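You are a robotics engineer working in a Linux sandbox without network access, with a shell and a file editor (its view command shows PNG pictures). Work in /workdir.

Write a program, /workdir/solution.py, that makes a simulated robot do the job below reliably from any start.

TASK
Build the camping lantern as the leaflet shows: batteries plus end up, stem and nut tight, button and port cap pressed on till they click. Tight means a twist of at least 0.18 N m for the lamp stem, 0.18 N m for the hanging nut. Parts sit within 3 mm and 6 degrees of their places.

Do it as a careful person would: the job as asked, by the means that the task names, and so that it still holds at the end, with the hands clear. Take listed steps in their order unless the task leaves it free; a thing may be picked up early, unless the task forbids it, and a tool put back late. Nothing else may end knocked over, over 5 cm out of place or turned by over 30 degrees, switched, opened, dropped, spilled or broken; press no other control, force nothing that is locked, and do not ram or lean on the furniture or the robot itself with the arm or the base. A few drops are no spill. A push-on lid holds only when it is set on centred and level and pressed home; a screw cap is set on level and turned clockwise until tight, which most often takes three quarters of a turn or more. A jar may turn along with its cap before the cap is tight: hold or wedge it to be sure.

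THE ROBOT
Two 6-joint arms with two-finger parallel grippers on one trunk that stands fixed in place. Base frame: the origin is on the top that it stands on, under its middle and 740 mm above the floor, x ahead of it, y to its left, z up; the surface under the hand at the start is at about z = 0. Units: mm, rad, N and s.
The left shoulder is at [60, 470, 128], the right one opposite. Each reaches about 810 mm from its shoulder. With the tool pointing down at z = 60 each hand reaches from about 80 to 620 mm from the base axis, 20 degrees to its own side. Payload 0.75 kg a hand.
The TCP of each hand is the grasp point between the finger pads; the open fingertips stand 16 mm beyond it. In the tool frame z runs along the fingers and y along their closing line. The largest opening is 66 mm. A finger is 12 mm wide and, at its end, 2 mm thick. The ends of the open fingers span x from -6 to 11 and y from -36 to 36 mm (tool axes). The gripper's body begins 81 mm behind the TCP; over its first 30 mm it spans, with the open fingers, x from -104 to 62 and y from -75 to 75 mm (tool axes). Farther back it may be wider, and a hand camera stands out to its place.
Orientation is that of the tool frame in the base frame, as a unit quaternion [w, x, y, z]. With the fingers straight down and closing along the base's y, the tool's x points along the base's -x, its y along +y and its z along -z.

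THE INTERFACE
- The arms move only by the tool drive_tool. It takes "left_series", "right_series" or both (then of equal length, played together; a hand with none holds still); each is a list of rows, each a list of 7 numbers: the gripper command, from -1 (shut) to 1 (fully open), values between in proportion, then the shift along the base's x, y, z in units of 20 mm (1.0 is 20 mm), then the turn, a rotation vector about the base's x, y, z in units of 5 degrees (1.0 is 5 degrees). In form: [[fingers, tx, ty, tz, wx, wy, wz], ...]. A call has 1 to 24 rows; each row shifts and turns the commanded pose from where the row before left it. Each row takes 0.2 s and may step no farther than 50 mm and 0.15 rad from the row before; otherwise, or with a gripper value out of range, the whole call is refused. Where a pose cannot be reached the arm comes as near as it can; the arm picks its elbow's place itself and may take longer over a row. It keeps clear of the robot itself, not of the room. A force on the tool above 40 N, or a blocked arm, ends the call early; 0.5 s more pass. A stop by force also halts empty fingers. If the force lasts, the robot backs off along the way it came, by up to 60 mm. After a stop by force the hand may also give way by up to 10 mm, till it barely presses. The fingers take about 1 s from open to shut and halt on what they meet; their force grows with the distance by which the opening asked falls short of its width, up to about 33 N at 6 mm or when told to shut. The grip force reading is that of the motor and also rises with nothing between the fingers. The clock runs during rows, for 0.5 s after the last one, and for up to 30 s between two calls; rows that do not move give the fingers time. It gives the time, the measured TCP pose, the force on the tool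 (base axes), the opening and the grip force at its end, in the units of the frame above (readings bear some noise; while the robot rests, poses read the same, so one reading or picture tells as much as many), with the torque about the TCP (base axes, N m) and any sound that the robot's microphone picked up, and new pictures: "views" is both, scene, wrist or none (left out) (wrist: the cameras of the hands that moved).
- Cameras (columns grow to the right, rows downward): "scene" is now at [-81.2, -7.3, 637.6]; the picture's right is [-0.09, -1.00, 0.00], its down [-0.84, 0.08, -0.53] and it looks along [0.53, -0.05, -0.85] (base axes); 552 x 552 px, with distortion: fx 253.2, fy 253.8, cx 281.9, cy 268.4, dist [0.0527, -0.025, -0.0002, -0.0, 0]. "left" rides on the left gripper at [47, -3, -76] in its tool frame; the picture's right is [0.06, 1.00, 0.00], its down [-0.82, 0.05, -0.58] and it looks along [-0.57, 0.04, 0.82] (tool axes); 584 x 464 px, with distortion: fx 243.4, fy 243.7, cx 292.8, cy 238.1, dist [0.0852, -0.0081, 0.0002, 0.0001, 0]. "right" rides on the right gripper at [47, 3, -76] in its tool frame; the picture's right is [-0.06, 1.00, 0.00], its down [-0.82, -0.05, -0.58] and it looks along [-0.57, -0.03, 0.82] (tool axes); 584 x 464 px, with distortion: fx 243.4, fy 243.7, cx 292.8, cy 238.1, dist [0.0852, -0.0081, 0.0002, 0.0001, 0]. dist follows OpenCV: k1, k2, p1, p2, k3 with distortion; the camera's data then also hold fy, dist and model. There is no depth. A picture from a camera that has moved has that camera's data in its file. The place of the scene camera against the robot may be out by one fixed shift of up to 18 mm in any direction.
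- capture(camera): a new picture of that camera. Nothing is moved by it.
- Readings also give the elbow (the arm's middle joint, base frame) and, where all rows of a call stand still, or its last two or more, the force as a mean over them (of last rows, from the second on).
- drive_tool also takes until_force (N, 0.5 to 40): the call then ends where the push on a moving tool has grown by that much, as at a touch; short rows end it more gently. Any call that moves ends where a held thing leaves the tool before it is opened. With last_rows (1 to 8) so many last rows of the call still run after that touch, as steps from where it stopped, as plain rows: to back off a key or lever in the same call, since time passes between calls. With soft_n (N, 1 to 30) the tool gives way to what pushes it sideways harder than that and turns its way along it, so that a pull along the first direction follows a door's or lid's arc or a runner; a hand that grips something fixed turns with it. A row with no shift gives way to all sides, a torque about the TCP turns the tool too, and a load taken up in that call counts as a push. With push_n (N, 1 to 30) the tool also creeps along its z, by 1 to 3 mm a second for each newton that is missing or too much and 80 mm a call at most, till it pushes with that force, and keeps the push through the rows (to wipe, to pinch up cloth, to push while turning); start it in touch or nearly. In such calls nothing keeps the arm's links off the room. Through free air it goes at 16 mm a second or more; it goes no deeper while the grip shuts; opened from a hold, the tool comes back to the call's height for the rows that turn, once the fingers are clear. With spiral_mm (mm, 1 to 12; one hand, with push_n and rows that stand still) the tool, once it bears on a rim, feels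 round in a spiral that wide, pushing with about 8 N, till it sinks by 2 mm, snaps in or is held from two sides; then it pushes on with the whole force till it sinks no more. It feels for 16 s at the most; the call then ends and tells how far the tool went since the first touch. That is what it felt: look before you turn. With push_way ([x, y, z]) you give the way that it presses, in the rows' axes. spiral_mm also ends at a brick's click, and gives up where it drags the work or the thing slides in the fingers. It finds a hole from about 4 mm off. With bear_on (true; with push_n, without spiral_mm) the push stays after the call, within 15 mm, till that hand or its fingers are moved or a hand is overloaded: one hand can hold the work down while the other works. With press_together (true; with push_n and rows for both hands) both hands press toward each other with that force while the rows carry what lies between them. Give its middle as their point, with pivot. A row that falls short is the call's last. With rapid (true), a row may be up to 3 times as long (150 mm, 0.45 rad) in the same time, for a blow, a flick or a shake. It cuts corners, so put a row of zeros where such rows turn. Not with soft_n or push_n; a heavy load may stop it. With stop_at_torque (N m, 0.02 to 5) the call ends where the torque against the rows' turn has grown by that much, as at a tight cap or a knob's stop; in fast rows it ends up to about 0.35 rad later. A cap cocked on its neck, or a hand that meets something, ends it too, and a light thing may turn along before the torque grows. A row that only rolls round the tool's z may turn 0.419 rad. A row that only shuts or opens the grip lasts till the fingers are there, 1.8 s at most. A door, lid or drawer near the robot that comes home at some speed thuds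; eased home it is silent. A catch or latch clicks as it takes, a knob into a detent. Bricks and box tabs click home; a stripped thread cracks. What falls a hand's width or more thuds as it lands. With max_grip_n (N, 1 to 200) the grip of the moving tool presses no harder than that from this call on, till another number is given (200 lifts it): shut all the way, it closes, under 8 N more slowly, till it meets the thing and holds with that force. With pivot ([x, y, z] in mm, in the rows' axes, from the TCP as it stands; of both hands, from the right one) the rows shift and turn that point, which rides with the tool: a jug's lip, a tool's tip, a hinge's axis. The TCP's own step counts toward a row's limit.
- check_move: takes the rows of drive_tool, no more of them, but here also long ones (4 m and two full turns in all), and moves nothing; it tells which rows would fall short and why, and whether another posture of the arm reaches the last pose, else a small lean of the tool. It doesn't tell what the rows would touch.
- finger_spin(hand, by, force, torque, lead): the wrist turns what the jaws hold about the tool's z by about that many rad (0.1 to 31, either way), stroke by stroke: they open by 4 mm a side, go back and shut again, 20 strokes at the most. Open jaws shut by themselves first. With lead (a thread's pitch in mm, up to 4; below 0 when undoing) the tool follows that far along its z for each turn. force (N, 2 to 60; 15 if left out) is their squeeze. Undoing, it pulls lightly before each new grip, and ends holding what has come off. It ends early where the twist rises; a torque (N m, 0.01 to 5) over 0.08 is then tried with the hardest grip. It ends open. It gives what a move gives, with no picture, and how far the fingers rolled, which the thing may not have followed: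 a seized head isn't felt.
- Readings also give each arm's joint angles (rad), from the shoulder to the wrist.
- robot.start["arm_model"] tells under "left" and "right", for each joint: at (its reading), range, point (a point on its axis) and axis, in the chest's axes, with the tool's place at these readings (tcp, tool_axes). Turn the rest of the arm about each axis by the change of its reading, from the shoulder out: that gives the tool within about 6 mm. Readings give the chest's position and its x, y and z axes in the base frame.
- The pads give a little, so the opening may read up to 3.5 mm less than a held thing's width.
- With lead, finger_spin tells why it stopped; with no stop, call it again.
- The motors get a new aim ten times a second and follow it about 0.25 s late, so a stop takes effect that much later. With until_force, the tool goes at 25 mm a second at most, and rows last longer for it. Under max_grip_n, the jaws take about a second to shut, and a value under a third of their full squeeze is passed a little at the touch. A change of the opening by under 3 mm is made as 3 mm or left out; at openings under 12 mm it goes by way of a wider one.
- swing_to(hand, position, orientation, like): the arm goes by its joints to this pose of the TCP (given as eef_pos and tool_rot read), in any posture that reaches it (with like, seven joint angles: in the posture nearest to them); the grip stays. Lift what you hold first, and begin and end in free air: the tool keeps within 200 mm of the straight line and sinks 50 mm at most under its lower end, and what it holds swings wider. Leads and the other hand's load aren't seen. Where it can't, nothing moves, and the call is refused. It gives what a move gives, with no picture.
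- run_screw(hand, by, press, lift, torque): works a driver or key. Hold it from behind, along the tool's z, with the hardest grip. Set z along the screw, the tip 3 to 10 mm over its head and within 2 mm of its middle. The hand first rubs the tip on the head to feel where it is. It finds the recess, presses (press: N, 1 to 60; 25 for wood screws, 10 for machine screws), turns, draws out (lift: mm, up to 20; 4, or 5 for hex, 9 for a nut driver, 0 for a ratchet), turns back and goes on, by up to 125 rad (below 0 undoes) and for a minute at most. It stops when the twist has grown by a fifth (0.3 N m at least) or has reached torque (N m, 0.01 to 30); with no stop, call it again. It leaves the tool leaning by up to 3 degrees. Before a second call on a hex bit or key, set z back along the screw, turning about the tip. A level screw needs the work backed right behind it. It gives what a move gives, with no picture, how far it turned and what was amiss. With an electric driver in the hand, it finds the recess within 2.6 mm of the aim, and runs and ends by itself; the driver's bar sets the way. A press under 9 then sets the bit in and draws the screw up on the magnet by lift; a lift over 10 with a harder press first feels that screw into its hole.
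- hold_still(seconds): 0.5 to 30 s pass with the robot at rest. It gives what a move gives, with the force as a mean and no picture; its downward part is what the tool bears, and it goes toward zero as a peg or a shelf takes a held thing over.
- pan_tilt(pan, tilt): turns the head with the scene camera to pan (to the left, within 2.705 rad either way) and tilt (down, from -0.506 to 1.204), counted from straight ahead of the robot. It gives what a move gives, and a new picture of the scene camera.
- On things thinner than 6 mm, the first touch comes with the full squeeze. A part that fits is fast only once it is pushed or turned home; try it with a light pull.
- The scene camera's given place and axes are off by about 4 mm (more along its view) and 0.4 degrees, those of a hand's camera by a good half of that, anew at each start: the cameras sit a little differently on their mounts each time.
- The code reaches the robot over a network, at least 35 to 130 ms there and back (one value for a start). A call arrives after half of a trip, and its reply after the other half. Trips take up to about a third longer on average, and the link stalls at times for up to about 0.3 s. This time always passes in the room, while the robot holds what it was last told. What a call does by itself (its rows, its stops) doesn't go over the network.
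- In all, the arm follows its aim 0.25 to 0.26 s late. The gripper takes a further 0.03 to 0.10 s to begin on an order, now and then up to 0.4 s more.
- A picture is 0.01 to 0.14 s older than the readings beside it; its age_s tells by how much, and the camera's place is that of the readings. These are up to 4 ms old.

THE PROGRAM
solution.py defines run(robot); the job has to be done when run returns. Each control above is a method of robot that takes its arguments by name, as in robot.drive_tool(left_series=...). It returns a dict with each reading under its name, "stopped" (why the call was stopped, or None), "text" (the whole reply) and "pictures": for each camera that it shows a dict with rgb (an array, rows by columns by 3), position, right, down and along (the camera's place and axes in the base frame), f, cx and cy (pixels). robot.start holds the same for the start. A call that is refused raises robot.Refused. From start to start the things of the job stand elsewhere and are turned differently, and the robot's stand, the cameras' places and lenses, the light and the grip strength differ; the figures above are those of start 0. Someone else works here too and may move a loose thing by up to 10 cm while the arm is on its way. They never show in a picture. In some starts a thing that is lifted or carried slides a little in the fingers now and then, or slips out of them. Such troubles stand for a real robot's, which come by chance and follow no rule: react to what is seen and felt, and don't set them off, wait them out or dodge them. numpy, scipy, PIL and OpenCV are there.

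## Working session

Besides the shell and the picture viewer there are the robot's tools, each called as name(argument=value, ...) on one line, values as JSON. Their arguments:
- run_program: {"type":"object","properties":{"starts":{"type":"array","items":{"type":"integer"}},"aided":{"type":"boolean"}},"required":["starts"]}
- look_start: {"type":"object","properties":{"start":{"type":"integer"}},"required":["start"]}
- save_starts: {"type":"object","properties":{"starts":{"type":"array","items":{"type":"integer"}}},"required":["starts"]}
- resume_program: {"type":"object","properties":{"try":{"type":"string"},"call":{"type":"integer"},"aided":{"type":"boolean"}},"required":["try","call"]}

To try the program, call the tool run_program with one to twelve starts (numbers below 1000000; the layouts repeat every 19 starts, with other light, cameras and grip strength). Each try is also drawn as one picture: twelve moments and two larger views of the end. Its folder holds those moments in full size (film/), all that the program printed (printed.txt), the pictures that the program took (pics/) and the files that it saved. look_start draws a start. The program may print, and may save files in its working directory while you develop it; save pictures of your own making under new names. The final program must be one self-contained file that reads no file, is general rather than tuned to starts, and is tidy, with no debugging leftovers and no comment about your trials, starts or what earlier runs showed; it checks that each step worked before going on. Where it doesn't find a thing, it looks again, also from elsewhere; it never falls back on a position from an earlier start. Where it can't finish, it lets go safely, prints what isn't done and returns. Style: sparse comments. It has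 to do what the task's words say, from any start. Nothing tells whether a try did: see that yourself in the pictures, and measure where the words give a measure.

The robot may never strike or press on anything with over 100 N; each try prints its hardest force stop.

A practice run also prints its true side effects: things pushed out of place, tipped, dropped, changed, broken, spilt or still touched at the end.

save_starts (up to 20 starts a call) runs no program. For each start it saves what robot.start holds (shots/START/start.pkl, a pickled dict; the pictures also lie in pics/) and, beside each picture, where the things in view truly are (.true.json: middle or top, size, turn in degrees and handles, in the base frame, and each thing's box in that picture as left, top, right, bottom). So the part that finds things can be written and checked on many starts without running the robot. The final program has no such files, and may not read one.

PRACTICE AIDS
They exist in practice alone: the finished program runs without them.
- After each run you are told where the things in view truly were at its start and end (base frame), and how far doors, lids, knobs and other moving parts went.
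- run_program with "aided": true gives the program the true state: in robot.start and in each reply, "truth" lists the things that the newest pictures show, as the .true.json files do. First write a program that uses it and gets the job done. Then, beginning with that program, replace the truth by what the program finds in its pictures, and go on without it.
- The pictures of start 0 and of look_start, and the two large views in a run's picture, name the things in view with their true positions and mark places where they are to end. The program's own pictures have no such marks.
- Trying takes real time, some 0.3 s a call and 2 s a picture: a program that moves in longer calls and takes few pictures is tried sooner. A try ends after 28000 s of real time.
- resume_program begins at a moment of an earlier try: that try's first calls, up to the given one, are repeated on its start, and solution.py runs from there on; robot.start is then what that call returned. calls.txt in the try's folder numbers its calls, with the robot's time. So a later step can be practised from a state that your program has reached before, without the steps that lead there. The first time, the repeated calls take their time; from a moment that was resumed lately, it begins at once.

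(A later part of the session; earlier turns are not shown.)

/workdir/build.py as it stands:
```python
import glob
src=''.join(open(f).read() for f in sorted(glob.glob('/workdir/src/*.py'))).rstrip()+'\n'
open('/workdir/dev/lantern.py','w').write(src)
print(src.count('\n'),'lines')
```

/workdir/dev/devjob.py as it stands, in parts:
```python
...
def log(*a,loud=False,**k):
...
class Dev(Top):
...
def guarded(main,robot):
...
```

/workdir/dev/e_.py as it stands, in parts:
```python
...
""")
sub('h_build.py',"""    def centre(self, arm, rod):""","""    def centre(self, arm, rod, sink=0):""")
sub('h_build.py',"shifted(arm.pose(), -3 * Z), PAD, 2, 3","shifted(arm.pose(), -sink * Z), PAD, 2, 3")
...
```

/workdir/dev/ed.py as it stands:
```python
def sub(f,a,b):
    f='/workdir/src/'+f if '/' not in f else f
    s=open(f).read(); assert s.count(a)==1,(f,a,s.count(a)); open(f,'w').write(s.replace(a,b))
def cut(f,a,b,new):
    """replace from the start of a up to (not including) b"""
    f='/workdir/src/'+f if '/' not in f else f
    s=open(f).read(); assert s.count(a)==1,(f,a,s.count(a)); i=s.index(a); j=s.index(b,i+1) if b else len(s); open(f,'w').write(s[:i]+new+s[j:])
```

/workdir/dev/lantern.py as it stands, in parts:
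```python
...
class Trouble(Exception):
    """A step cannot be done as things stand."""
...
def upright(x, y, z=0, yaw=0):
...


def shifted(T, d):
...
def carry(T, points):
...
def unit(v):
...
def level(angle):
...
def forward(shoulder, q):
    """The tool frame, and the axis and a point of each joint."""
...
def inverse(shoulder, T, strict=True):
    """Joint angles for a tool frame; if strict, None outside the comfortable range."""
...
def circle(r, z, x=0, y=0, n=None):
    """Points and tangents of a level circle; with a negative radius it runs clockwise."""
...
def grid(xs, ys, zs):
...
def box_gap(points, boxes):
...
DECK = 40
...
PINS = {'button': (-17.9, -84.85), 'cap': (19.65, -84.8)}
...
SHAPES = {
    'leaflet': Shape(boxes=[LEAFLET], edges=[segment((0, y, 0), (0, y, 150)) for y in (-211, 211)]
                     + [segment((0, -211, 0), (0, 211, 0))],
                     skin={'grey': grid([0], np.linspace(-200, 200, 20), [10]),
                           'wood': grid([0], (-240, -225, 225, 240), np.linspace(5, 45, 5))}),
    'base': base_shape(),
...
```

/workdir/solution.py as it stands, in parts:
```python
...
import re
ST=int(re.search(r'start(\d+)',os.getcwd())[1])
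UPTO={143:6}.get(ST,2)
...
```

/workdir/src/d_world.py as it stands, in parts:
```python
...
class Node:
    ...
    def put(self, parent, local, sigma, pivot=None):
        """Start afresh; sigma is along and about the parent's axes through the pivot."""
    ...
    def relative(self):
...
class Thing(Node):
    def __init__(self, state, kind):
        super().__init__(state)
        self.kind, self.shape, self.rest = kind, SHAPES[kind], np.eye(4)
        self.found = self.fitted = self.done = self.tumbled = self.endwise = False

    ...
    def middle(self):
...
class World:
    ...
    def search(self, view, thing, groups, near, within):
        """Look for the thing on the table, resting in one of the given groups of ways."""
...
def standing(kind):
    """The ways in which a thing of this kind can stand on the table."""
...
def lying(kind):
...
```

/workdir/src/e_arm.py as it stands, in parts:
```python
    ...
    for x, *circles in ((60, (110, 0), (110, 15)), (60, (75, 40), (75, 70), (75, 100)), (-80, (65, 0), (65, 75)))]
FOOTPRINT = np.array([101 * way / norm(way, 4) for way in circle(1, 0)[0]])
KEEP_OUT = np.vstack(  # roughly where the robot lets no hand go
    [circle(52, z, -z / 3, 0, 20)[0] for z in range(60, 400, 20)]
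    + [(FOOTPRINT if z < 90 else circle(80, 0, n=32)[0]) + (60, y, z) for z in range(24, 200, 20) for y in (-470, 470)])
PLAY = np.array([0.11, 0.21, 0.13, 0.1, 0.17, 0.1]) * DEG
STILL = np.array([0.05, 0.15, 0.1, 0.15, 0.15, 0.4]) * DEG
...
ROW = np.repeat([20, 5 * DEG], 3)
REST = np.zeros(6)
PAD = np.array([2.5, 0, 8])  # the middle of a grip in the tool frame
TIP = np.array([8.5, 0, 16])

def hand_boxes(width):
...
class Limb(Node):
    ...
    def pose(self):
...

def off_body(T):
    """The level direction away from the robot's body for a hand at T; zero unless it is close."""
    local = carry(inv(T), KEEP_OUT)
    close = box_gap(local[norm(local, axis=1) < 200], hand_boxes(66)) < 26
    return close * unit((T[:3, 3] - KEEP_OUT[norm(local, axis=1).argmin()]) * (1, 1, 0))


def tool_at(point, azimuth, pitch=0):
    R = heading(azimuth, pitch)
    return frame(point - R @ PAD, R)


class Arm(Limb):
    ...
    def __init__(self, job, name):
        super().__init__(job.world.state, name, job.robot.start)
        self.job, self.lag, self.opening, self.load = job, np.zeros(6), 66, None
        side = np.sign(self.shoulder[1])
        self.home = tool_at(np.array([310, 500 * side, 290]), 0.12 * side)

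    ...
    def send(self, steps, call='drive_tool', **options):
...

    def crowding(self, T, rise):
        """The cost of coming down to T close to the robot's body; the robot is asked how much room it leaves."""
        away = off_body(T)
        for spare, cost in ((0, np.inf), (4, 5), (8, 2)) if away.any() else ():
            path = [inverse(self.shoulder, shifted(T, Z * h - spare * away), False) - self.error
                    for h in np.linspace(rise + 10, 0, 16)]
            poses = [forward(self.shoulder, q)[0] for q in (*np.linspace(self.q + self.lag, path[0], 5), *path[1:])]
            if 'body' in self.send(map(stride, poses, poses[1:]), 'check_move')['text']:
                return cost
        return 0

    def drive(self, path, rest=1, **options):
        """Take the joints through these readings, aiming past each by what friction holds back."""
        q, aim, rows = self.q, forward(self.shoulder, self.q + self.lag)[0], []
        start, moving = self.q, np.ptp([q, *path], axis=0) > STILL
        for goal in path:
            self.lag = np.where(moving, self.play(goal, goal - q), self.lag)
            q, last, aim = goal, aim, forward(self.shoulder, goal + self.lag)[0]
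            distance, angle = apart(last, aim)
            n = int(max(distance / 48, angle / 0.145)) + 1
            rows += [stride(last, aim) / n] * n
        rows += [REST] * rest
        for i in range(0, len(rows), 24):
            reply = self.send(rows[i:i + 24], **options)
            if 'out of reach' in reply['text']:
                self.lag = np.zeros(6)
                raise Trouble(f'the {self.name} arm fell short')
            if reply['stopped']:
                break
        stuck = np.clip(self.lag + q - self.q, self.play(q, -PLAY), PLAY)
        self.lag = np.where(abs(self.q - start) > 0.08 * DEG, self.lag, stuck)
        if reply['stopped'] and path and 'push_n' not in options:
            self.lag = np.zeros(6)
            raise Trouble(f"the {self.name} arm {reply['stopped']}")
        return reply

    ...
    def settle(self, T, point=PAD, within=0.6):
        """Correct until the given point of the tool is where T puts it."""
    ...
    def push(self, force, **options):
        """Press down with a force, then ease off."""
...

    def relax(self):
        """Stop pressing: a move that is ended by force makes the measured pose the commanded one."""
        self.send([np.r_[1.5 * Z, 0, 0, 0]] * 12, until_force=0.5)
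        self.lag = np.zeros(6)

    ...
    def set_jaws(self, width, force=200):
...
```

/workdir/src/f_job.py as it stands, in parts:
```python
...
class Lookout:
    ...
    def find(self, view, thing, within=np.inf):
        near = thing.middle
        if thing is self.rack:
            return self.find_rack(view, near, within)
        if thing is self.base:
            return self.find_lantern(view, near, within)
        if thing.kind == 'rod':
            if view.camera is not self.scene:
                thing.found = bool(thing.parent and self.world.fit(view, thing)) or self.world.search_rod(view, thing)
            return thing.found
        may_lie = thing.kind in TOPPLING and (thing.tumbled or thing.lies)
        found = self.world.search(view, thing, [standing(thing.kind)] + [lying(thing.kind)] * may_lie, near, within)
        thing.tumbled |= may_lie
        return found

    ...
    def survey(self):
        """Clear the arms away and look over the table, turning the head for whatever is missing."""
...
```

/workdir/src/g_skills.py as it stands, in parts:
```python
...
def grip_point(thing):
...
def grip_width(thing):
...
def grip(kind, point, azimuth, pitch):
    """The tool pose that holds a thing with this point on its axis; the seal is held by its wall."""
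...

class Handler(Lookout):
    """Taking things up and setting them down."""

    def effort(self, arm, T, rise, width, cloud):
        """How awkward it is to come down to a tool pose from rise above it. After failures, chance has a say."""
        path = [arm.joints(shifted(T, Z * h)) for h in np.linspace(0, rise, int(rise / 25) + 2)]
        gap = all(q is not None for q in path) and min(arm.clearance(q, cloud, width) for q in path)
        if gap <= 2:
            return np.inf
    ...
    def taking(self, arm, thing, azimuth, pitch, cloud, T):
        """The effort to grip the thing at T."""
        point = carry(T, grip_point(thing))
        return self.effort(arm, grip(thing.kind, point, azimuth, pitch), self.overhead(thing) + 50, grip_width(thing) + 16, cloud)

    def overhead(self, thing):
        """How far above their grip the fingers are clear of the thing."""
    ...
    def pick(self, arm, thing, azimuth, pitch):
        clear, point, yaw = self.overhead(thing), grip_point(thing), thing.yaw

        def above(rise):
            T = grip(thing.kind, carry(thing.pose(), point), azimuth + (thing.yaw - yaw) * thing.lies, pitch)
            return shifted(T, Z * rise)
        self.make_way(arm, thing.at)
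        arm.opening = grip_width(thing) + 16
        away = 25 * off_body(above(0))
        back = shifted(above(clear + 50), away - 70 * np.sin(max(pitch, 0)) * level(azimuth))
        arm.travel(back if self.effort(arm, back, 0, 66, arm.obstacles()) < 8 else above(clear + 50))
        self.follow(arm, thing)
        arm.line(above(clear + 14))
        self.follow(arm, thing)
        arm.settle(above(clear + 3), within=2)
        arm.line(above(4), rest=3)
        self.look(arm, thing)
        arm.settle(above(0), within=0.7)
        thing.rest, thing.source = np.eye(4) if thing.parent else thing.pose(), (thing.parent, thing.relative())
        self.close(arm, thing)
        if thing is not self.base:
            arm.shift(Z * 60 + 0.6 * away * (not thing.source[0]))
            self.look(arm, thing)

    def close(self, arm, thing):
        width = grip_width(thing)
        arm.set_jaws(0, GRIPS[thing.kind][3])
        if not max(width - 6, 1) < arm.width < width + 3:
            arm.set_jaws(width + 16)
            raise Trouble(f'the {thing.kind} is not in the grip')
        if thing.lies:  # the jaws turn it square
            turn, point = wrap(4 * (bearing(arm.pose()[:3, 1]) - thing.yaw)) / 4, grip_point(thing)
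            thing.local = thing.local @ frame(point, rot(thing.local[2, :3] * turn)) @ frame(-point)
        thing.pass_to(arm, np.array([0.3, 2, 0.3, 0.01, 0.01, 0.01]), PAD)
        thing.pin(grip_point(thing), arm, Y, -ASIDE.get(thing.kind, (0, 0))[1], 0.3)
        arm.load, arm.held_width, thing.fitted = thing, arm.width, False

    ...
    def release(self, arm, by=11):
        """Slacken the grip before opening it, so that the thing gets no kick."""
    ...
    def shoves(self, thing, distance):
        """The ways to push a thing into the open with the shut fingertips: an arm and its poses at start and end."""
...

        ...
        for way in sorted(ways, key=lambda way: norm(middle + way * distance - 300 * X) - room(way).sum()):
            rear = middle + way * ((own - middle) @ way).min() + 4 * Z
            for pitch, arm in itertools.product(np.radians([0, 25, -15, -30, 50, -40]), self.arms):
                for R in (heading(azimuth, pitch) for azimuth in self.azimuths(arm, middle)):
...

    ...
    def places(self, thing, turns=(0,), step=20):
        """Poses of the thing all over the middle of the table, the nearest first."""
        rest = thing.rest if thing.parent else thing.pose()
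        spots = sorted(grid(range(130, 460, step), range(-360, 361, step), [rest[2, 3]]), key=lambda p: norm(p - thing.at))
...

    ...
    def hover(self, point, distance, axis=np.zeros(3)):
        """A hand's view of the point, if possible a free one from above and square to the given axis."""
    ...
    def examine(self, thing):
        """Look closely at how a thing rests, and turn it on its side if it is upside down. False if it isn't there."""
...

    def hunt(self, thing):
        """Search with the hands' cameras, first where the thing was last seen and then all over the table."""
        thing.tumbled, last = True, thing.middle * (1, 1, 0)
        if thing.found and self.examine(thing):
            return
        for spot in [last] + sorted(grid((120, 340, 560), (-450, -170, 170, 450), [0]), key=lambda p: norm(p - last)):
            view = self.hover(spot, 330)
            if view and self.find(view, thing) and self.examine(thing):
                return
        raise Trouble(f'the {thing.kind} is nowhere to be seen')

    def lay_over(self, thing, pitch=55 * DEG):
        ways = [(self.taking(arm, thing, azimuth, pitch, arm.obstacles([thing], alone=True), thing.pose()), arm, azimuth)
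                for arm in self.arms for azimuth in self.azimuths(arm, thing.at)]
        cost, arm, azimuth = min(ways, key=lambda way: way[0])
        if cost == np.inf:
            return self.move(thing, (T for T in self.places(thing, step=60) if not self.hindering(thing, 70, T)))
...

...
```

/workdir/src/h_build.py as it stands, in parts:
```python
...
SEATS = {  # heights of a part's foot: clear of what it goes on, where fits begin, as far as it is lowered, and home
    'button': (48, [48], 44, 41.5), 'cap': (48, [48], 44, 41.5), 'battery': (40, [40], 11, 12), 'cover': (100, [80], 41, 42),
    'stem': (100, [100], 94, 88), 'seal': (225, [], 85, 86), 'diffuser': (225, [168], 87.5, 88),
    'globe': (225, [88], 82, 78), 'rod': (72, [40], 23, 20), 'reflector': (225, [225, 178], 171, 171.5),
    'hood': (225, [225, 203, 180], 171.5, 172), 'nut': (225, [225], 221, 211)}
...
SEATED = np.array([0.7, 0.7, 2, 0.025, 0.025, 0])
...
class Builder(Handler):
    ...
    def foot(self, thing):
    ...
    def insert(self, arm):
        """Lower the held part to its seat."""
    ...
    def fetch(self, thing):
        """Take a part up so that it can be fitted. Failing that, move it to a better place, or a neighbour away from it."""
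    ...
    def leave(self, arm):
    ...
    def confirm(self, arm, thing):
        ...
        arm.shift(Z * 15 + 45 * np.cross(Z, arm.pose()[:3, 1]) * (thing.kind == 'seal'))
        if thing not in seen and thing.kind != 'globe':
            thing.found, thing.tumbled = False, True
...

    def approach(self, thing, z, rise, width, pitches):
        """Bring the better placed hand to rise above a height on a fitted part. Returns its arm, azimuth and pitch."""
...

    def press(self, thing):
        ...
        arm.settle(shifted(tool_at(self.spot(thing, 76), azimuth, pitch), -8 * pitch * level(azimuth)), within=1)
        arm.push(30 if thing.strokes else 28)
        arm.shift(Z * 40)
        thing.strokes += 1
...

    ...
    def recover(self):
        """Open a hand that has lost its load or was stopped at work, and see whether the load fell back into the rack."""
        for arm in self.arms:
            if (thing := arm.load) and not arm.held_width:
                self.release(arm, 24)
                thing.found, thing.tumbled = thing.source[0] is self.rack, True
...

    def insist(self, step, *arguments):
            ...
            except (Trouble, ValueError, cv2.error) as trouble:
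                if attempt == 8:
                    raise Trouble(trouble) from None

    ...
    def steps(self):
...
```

View /workdir/v/z.png

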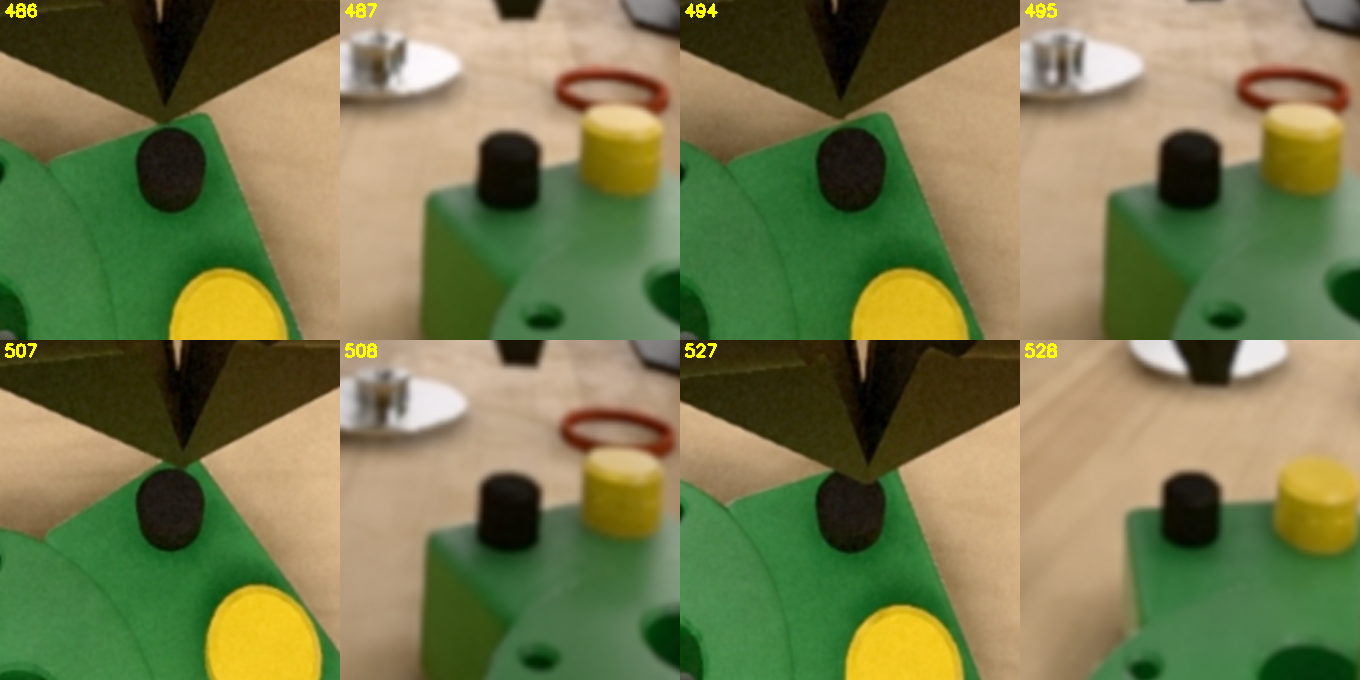

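```bash
cd /workdir/dev; python - <<'E'
from ed import *
cut('e_arm.py',"FOOTPRINT = ","PLAY = ",'''FOOTPRINT = np.array([101 * way / norm(way, 4) for way in circle(1, 0)[0]])
PEDESTALS = np.vstack([(FOOTPRINT if z < 90 else circle(80, 0, n=32)[0]) + (60, y, z)
                       for z in range(24, 200, 20) for y in (-470, 470)])
KEEP_OUT = np.vstack([PEDESTALS] + [circle(52, z, -z / 3, 0, 20)[0] for z in range(60, 400, 20)])  # the robot lets no hand in
''')
cut('e_arm.py',"def off_body(T):","def tool_at",'''def off_body(T):
    """The level direction away from an arm's pedestal for a hand at T; zero unless it is close."""
    local = carry(inv(T), PEDESTALS)
    close = box_gap(local[norm(local, axis=1) < 200], hand_boxes(66)) < 21
    return close * unit((T[:3, 3] - PEDESTALS[norm(local, axis=1).argmin()]) * (1, 1, 0))


''')
cut('e_arm.py',"    def crowding(","    def drive(",'''    def crowding(self, T, rise):
        """The cost of coming down to T beside a pedestal; the robot is asked how much room it leaves there."""
        def allowed(spare):
            path = [inverse(self.shoulder, shifted(T, Z * h - spare * away), False) - self.error
                    for h in np.linspace(rise + 10, 0, 16)]
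            poses = [forward(self.shoulder, q)[0] for q in (*np.linspace(self.q + self.lag, path[0], 5), *path[1:])]
            return 'body' not in self.send(map(stride, poses, poses[1:]), 'check_move')['text']
        away = off_body(T)
        return next((cost for spare, cost in ((8, 0), (4, 2), (0, 5)) if not away.any() or allowed(spare)), np.inf)

''')
sub('e_arm.py','''    def relax(self):''','''    def click(self):
        """Press down firmly, and step by step a little harder till a click is heard."""
        reply = self.drive([], rest=12, push_n=FIRM, push_way=[0, 0, -1])
        for _ in range(10):
            if not (self.job.clicks or reply['stopped'] or norm(reply[self.name + '_ft_force']) > 38):
                reply = self.send([np.r_[-1.2 * Z, 0, 0, 0], REST, REST])
        self.relax()

    def relax(self):''')
sub('e_arm.py',"REST = np.zeros(6)\n","REST = np.zeros(6)\nFIRM = 28\n")
sub('h_build.py',"        arm.push(30 if thing.strokes else 28)\n","        arm.click()\n")
# grips beside a pedestal
sub('g_skills.py','''class Handler(Lookout):''','''def hold(thing, T, azimuth, pitch):
    """The tool pose that takes a thing at T; beside a pedestal, with the edge of the fingers."""
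    G = grip(thing.kind, carry(T, grip_point(thing)), azimuth, pitch)
    return G if pitch >= 0 or thing.lies else shifted(G, 4.5 * level(azimuth) * max(level(azimuth) @ off_body(G), 0))


class Handler(Lookout):''')
sub('g_skills.py','''        point = carry(T, grip_point(thing))
        return self.effort(arm, grip(thing.kind, point, azimuth, pitch), self.overhead(thing) + 50, grip_width(thing) + 16, cloud)''',
'''        return self.effort(arm, hold(thing, T, azimuth, pitch), self.overhead(thing) + 50, grip_width(thing) + 16, cloud)''')
sub('g_skills.py',"clear, point, yaw = self.overhead(thing), grip_point(thing), thing.yaw","clear, yaw = self.overhead(thing), thing.yaw")
sub('g_skills.py','''            T = grip(thing.kind, carry(thing.pose(), point), azimuth + (thing.yaw - yaw) * thing.lies, pitch)
            return shifted(T, Z * rise)''','''            return shifted(hold(thing, thing.pose(), azimuth + (thing.yaw - yaw) * thing.lies, pitch), Z * rise)''')
# parts on the deck
sub('d_world.py',"self.kind, self.shape, self.rest = kind, SHAPES[kind], np.eye(4)","self.kind, self.shape, self.rest, self.floor = kind, SHAPES[kind], np.eye(4), 0")
sub('f_job.py','''        found = self.world.search(view, thing, [standing(thing.kind)] + [lying(thing.kind)] * may_lie, near, within)
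''','''        groups = [standing(thing.kind)] + [lying(thing.kind)] * may_lie
        found = self.world.search(view, thing, [[shifted(T, Z * thing.floor) for T in rests] for rests in groups], near, within)
''')
sub('f_job.py','''        near = thing.middle
''','''        near, within = (self.base.middle, 95) if thing.floor and within > 200 else (thing.middle, within)
''')
sub('g_skills.py',"        thing.rest, thing.source = np.eye(4) if thing.parent else thing.pose(), (thing.parent, thing.relative())\n",
"        thing.rest = np.eye(4) if thing.parent else shifted(thing.pose(), -Z * thing.floor)\n        thing.source = thing.parent, thing.relative()\n")
sub('g_skills.py',"arm.load, arm.held_width, thing.fitted = thing, arm.width, False","arm.load, arm.held_width, thing.fitted, thing.floor = thing, arm.width, False, 0")
sub('g_skills.py',"rest = thing.rest if thing.parent else thing.pose()","rest = thing.rest if thing.parent else shifted(thing.pose(), -Z * thing.floor)")
sub('g_skills.py',".min() + 4 * Z\n",".min() + Z * (thing.floor + 4)\n")
cut('g_skills.py',"    def hunt(","    def lay_over(",'''    def hunt(self, thing):
        """Search with the hands' cameras: where the thing was last seen, on the open base and all over the table."""
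        thing.tumbled, last = True, thing.middle * (1, 1, 0)
        if thing.found and self.examine(thing):
            return
        spots = [last, *grid((120, 340, 560), (-450, -170, 170, 450), [0])]
        spots += [np.r_[self.base.middle[:2], DECK]] * (thing.kind in (*PINS, 'battery'))
        for spot in sorted(spots, key=lambda p: norm(p - last)):
            thing.floor = spot[2]
            view = self.hover(spot, 230 if thing.floor else 330)
            if view and self.find(view, thing) and self.examine(thing):
                return
        thing.floor = 0
        raise Trouble(f'the {thing.kind} is nowhere to be seen')

''')
cut('h_build.py',"        if thing not in seen and thing.kind != 'globe':","    def approach(",'''        if thing in seen or thing.kind == 'globe' and not self.failures:
            return
        seat, thing.found, thing.tumbled = thing.relative(), False, True
        self.survey()
        if self.failures:
            with contextlib.suppress(Trouble):
                self.hunt(thing)
        if thing.found:
            thing.fitted = False
            raise Trouble(f'the {thing.kind} fell off')
        thing.put(self.base, seat, SEATED)
        thing.found = True

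''')
sub('h_build.py','''        """Open a hand that has lost its load or was stopped at work, and see whether the load fell back into the rack."""
        for arm in self.arms:
            if (thing := arm.load) and not arm.held_width:
                self.release(arm, 24)''','''        """Open a hand that has lost its load or was stopped at work; the load may have dropped into its seat or the rack."""
        for arm in self.arms:
            lost = (thing := arm.load) and not arm.held_width
            if lost and thing is not self.base and norm(self.foot(thing)[:2] - thing.place) < 12:
                thing.put(self.base, upright(*thing.place, SEATS[thing.kind][2]), SEATED)
                self.leave(arm)
            elif lost:
                self.release(arm, 24)''')
sub('h_build.py',"if attempt == 8:","if attempt == 11:")
E
cd ..; python build.py; cat src/c_vision.py
```

```text
2224 lines
# ---------------------------------------------------------------- pictures

def ramp(value, zero, one):
    return np.clip((value - zero) / (one - zero), 0, 1)


class View:
    """A picture with the camera that took it. Colours are judged against the wood of the table."""

    def __init__(self, picture, camera):
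        self.camera, self.signed = camera, False
        self.f = np.array([picture['f'], picture.get('fy', picture['f'])])
        self.centre = np.array([picture['cx'], picture['cy']])
        self.dist = np.array(picture.get('dist', np.zeros(5)), float)
        self.rgb = cv2.GaussianBlur(picture['rgb'].astype(np.float32), (0, 0), 0.6)
        self.range = np.zeros(self.rgb.shape[:2], np.float32)  # how far the sight is free
        self.range[3:-3, 3:-3] = np.inf
        light = np.log(self.rgb + 8)
        warmth, tint = light[..., 0] - light[..., 2], light[..., 0] - light[..., 1]
        wood = (abs(warmth - 0.55) < 0.2) & (abs(tint - 0.22) < 0.1) & (self.rgb[..., 0] > 80)
        if wood.mean() > 0.04:
            camera.wood = np.median(self.rgb[wood], 0)
        r, g, b = cv2.split(self.rgb * (WOOD / camera.wood).astype(np.float32))
        self.feature = cv2.merge([(r + g + b) / 3, 1.3 * (r - g), 1.3 * ((r + g) / 2 - b)])
        self.slope = [cv2.Sobel(self.feature, -1, 1 - i, i) / 8 for i in (0, 1)]
        blue, green = np.log((b + 8) / (r + 8)), np.log((g + 8) / (r + 8))
        bright = np.maximum(np.maximum(r, g), b)
        lit = ramp(bright, 25, 45)
        plain = lit * ramp(green, 0.2, 0.1) * ramp(blue, 0.35, 0.2)
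        self.colour = {
            'green': lit * ramp(green, 0.1, 0.3) * ramp(green - blue, 0.1, 0.3),
            'blue': lit * ramp(blue, 0.2, 0.5) * ramp(blue - green, 0.05, 0.2),
            'red': lit * ramp(green, -0.4, -0.6),
            'yellow': ramp(bright, 50, 80) * ramp(green - blue, 0.7, 1.0),
            'brown': lit * ramp(blue, -0.72, -0.88) * ramp(green, -0.75, -0.6),
            'wood': lit * ramp(abs(blue + 0.58), 0.25, 0.15) * ramp(abs(green + 0.22), 0.15, 0.08),
            'black': ramp(bright, 100, 60) * ramp(green, 0.3, 0.15),
            'grey': plain * ramp(blue, -0.35, -0.2),
            'white': plain * ramp(blue, -0.48, -0.36) * ramp(bright, 70, 110)}
        wood = self.colour['wood'] * ramp(blue, -0.42, -0.52) + 1e-4
        usual = cv2.blur(wood * blue.clip(-0.75, -0.5), (121, 121)) / cv2.blur(wood, (121, 121))
        self.colour['pale'] = plain * ramp(blue - usual, 0.04, 0.12) * ramp(blue, -0.1, -0.25)
        self.haze = np.log((np.minimum(np.minimum(r, g), b) + 20) / (bright + 20))

    def glassy(self):
        """The same view, in which edges are those of the haze that glass lays over what is behind it."""
        view = copy.copy(self)
        view.feature, view.signed = cv2.merge([300 * self.haze] * 3), True
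        view.slope = [cv2.Sobel(view.feature, -1, 1 - i, i) / 8 for i in (0, 1)]
        return view

    def pixels(self, local):
        p = local[..., :2] / np.maximum(local[..., 2:], 1)
        rr = np.minimum((p * p).sum(-1, keepdims=True), 3)
        k1, k2, p1, p2, k3 = self.dist
        p = p * (1 + rr * (k1 + rr * (k2 + rr * k3))) + 2 * p[..., :1] * p[..., 1:] * (p1, p2) \
            + (rr + 2 * p * p) * (p2, p1)
        return p * self.f + self.centre

    def project(self, points):
        return self.pixels(carry(inv(self.camera.pose()), points))

    def on_plane(self, uv, z):
        """Where the rays through these pixels reach height z; nan if they don't."""
        K = np.array([[self.f[0], 0, self.centre[0]], [0, self.f[1], self.centre[1]], [0, 0, 1]])
        p = cv2.undistortPoints(np.array(uv, float).reshape(-1, 1, 2), K, self.dist)[:, 0]
        T = self.camera.pose()
        d = np.c_[p, np.ones(len(p))] @ T[:3, :3].T
        s = (z - T[2, 3]) / d[:, 2:]
        return T[:3, 3] + d * np.where(s > 0, s, np.nan)

    def sample(self, image, uv):
        uv = np.atleast_2d(uv).astype(np.float32)
        uv = uv if uv.ndim == 3 else uv[None]
        return cv2.remap(image, uv[..., 0], uv[..., 1], cv2.INTER_LINEAR, borderMode=cv2.BORDER_CONSTANT)

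    def shows(self, points):
        local = carry(inv(self.camera.pose()), points)
        u, v = self.pixels(local).round().astype(int).clip(0, np.array(self.range.shape[::-1]) - 1).T
        return (local[:, 2] > 15) & (norm(local[:, :2], axis=1) < 1.6 * local[:, 2]) & (local[:, 2] < self.range[v, u])

    def cover(self, points, grow):
        """Rule out what lies in or behind the hull of these points."""
        local = carry(inv(self.camera.pose()), points)
        if len(ahead := local[local[:, 2] > 5]) > 2:
            hull = cv2.convexHull(self.pixels(ahead).clip(-3000, 3000).round().astype(np.int32))
            limit, depth = np.full_like(self.range, np.inf), local[:, 2].min() - 15
            cv2.fillConvexPoly(limit, hull, depth)
            self.range = np.minimum(self.range, cv2.polylines(limit, [hull], True, depth, 2 * grow + 1))

    def trace(self, points, tangents):
        """Pixels and pixel normals of a curve."""
        uv = self.project(points)
        d = unit(self.project(points + 0.1 * tangents) - uv)
        return uv, d[..., ::-1] * (1, -1)

    def motion(self, points, normals):
        """How far each point's pixel moves along its normal for a twist of the points."""
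        T = self.camera.pose()
        local = carry(inv(T), points)
        uv = self.pixels(local)
        d = np.array([((self.pixels(local + 0.01 * a) - uv) * normals).sum(1) for a in T[:3, :3]]).T / 0.01
        return np.c_[d, np.cross(points, d)]

    def contrast(self, step):
        return step[..., 0] if self.signed else norm(step, axis=2)

    def edges(self, uv, normals, reach, from_dark=False):
        """The best edge within reach along each normal, and a weight for it."""
        offsets = np.arange(-reach - 1.5, reach + 1.6, 0.5)
        line = uv[:, None] + normals[:, None] * offsets[:, None]
        along = normals[:, None, ::-1] * (1.2, -1.2)
        f = sum(self.sample(self.feature, line + k * along) for k in (-1, 0, 1)) / 3
        step = (f[:, 4:] - f[:, :-4]) / 2
        g = step[..., 0] * (f[:, :-4, 0] < 80) if from_dark else self.contrast(step)
        mid, offsets = g[:, 1:-1].clip(0), offsets[3:-3]
        merit = (mid >= g[:, :-2]) * (mid > g[:, 2:]) * mid / (mid + 15) * np.exp(-0.8 * (offsets / reach) ** 2)
        i, j = np.arange(len(uv)), merit.argmax(1)
        a, b, c = g[i, j], g[i, j + 1], g[i, j + 2]
        found = offsets[j] + 0.25 * np.clip((a - c) / np.minimum(a - 2 * b + c, -1e-6), -1, 1)
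        return uv + normals * found[:, None], (merit.max(1) > 0) * b * b / (b * b + 36)

    def sharpness(self, uv, normals):
        """For each column of pixels, how well the picture's edges run across these normals."""
        nu, nv = normals[..., :1], normals[..., 1:]
        gu, gv = (self.sample(s, uv) for s in self.slope)
        across, along = gu * nu + gv * nv, gu * nv - gv * nu
        sharp = np.maximum(self.contrast(across) - abs(self.contrast(along)), 0)
        return (sharp / (sharp + 5)).mean(0)

    def rod_end(self, tops, foot):
        """For each of these places, how well it shows the grey end of a rod that rises from foot, and the sides below."""
        axes, (rim, tangents) = unit(tops - foot), circle(2.95, -1.2, n=16)
        side = 2.95 * unit(np.cross(axes, tops - self.camera.at))
        sides = np.array([tops + sign * side - depth * axes for sign in (-1, 1) for depth in range(3, 36, 4)])
        grey = self.sample(self.colour['grey'], self.project(tops + hoops((2.3, -0.5), (1, 0))[:, None])).mean(0)
        return self.sharpness(*self.trace(tops + rim[:, None], tangents[:, None])) + grey / 2, self.sharpness(*self.trace(sides, axes))

    def match(self, uv, normals, skin, reach, stride, by_colour=0.5, spring=0):
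        """The shift of an outline and its coloured points that suits the picture best, and its score."""
        best = np.zeros(2)
        uv, normals = uv[::1 + len(uv) // 120], normals[::1 + len(uv) // 120]
        for extent, step in ((reach, stride), (stride, 0.5)):
            steps = np.arange(-(extent // step), extent // step + 1) * step
            shifts = best + grid(steps, steps, [0])[:, :2]
            score = self.sharpness(uv[:, None] + shifts, normals[:, None])
            if skin:
                colours = np.vstack([self.sample(self.colour[name], p[:, None] + shifts) for name, p in skin.items()])
                score += (colours.mean(0) - score) * min(len(colours) / 30, by_colour)
            score -= spring * (norm(shifts, axis=1) / reach) ** 2
            best = shifts[score.argmax()]
        return best, score.max()


WOOD = np.array([165.0, 131, 88])
```

```bash
cd /workdir/dev; python - <<'E'
from ed import *
cut('h_build.py',"        if thing in seen or thing.kind == 'globe' and not self.failures:","        if thing.found:\n            thing.fitted = False",'''        slipped = not arm.held_width
        if thing in seen or thing.kind == 'globe' and not slipped:
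            return
        seat, thing.found, thing.tumbled = thing.relative(), False, True
        with contextlib.suppress(Trouble):
            self.survey()
            if thing.found or slipped:
                self.hunt(thing)
''')
sub('e_arm.py',"self.job, self.lag, self.opening, self.load = job, np.zeros(6), 66, None","self.job, self.lag, self.opening, self.load, self.held_width = job, np.zeros(6), 66, None, 66")
E
cd ..; python build.py
cat > dev/sol_test.py <<'E'
import sys; sys.path.insert(0,'/workdir/dev')
from devjob import *
import re
ST=int(re.search(r'start(\d+)',os.getcwd())[1])
B='battery'
UPTO={141:2,46:2,143:6,129:6,134:6,137:6}.get(ST,99)
DROPS={143:{2:(0,0),3:(4,0),5:(15,10)},129:{0:(0,0),1:(0,0),2:(14,14),4:(0,7)},134:{0:(8,20),3:(18,0),5:(2,2)},137:{1:(-14,22),2:(-7,0),4:(0,18)},
 130:{6:(0,0),7:(0,0),8:(0,0),9:(0,0)},131:{10:(0,0),15:(0,0),16:(0,0),17:(0,0)}}.get(ST,{})
GLOBE=ST in (151,140)
if ST in (141,46): lantern.FIRM=10
_compare=Dev.compare
def compare(j,arm,*a):
    seen=_compare(j,arm,*a); t=arm.load
    if t and (d:=DROPS.pop(j.order.index(t),None)):
        top=SEATS[t.kind][0]; log(j.robot.n,'TEST DROP',t.kind,d,loud=True)
        arm.settle(shifted(arm.pose(),carry(j.base.pose(),(*(t.place+d),top+(23 if norm(d)>10 else 11)))-t.at))
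        arm.set_jaws(arm.width+8); arm.held_width=0; raise Trouble('test drop')
    return seen
Dev.compare=compare
def main(j):
    lantern.Builder=lambda robot:j; j.order=list(j.steps())
    if UPTO<99 or GLOBE:
        Dev.steps=lambda s:j.order[10:11] if GLOBE else j.order[:UPTO]; Dev.inspect=lambda s:None
    if GLOBE: Dev.put_on=lambda s,t:s.fetch(t); Dev.draw_near=lambda s:None
    lantern.run(j.robot); log('END',j.robot.n,loud=True)
def run(robot): guarded(main,robot)
E
cp dev/sol_test.py solution.py
```

```text
2225 lines
```

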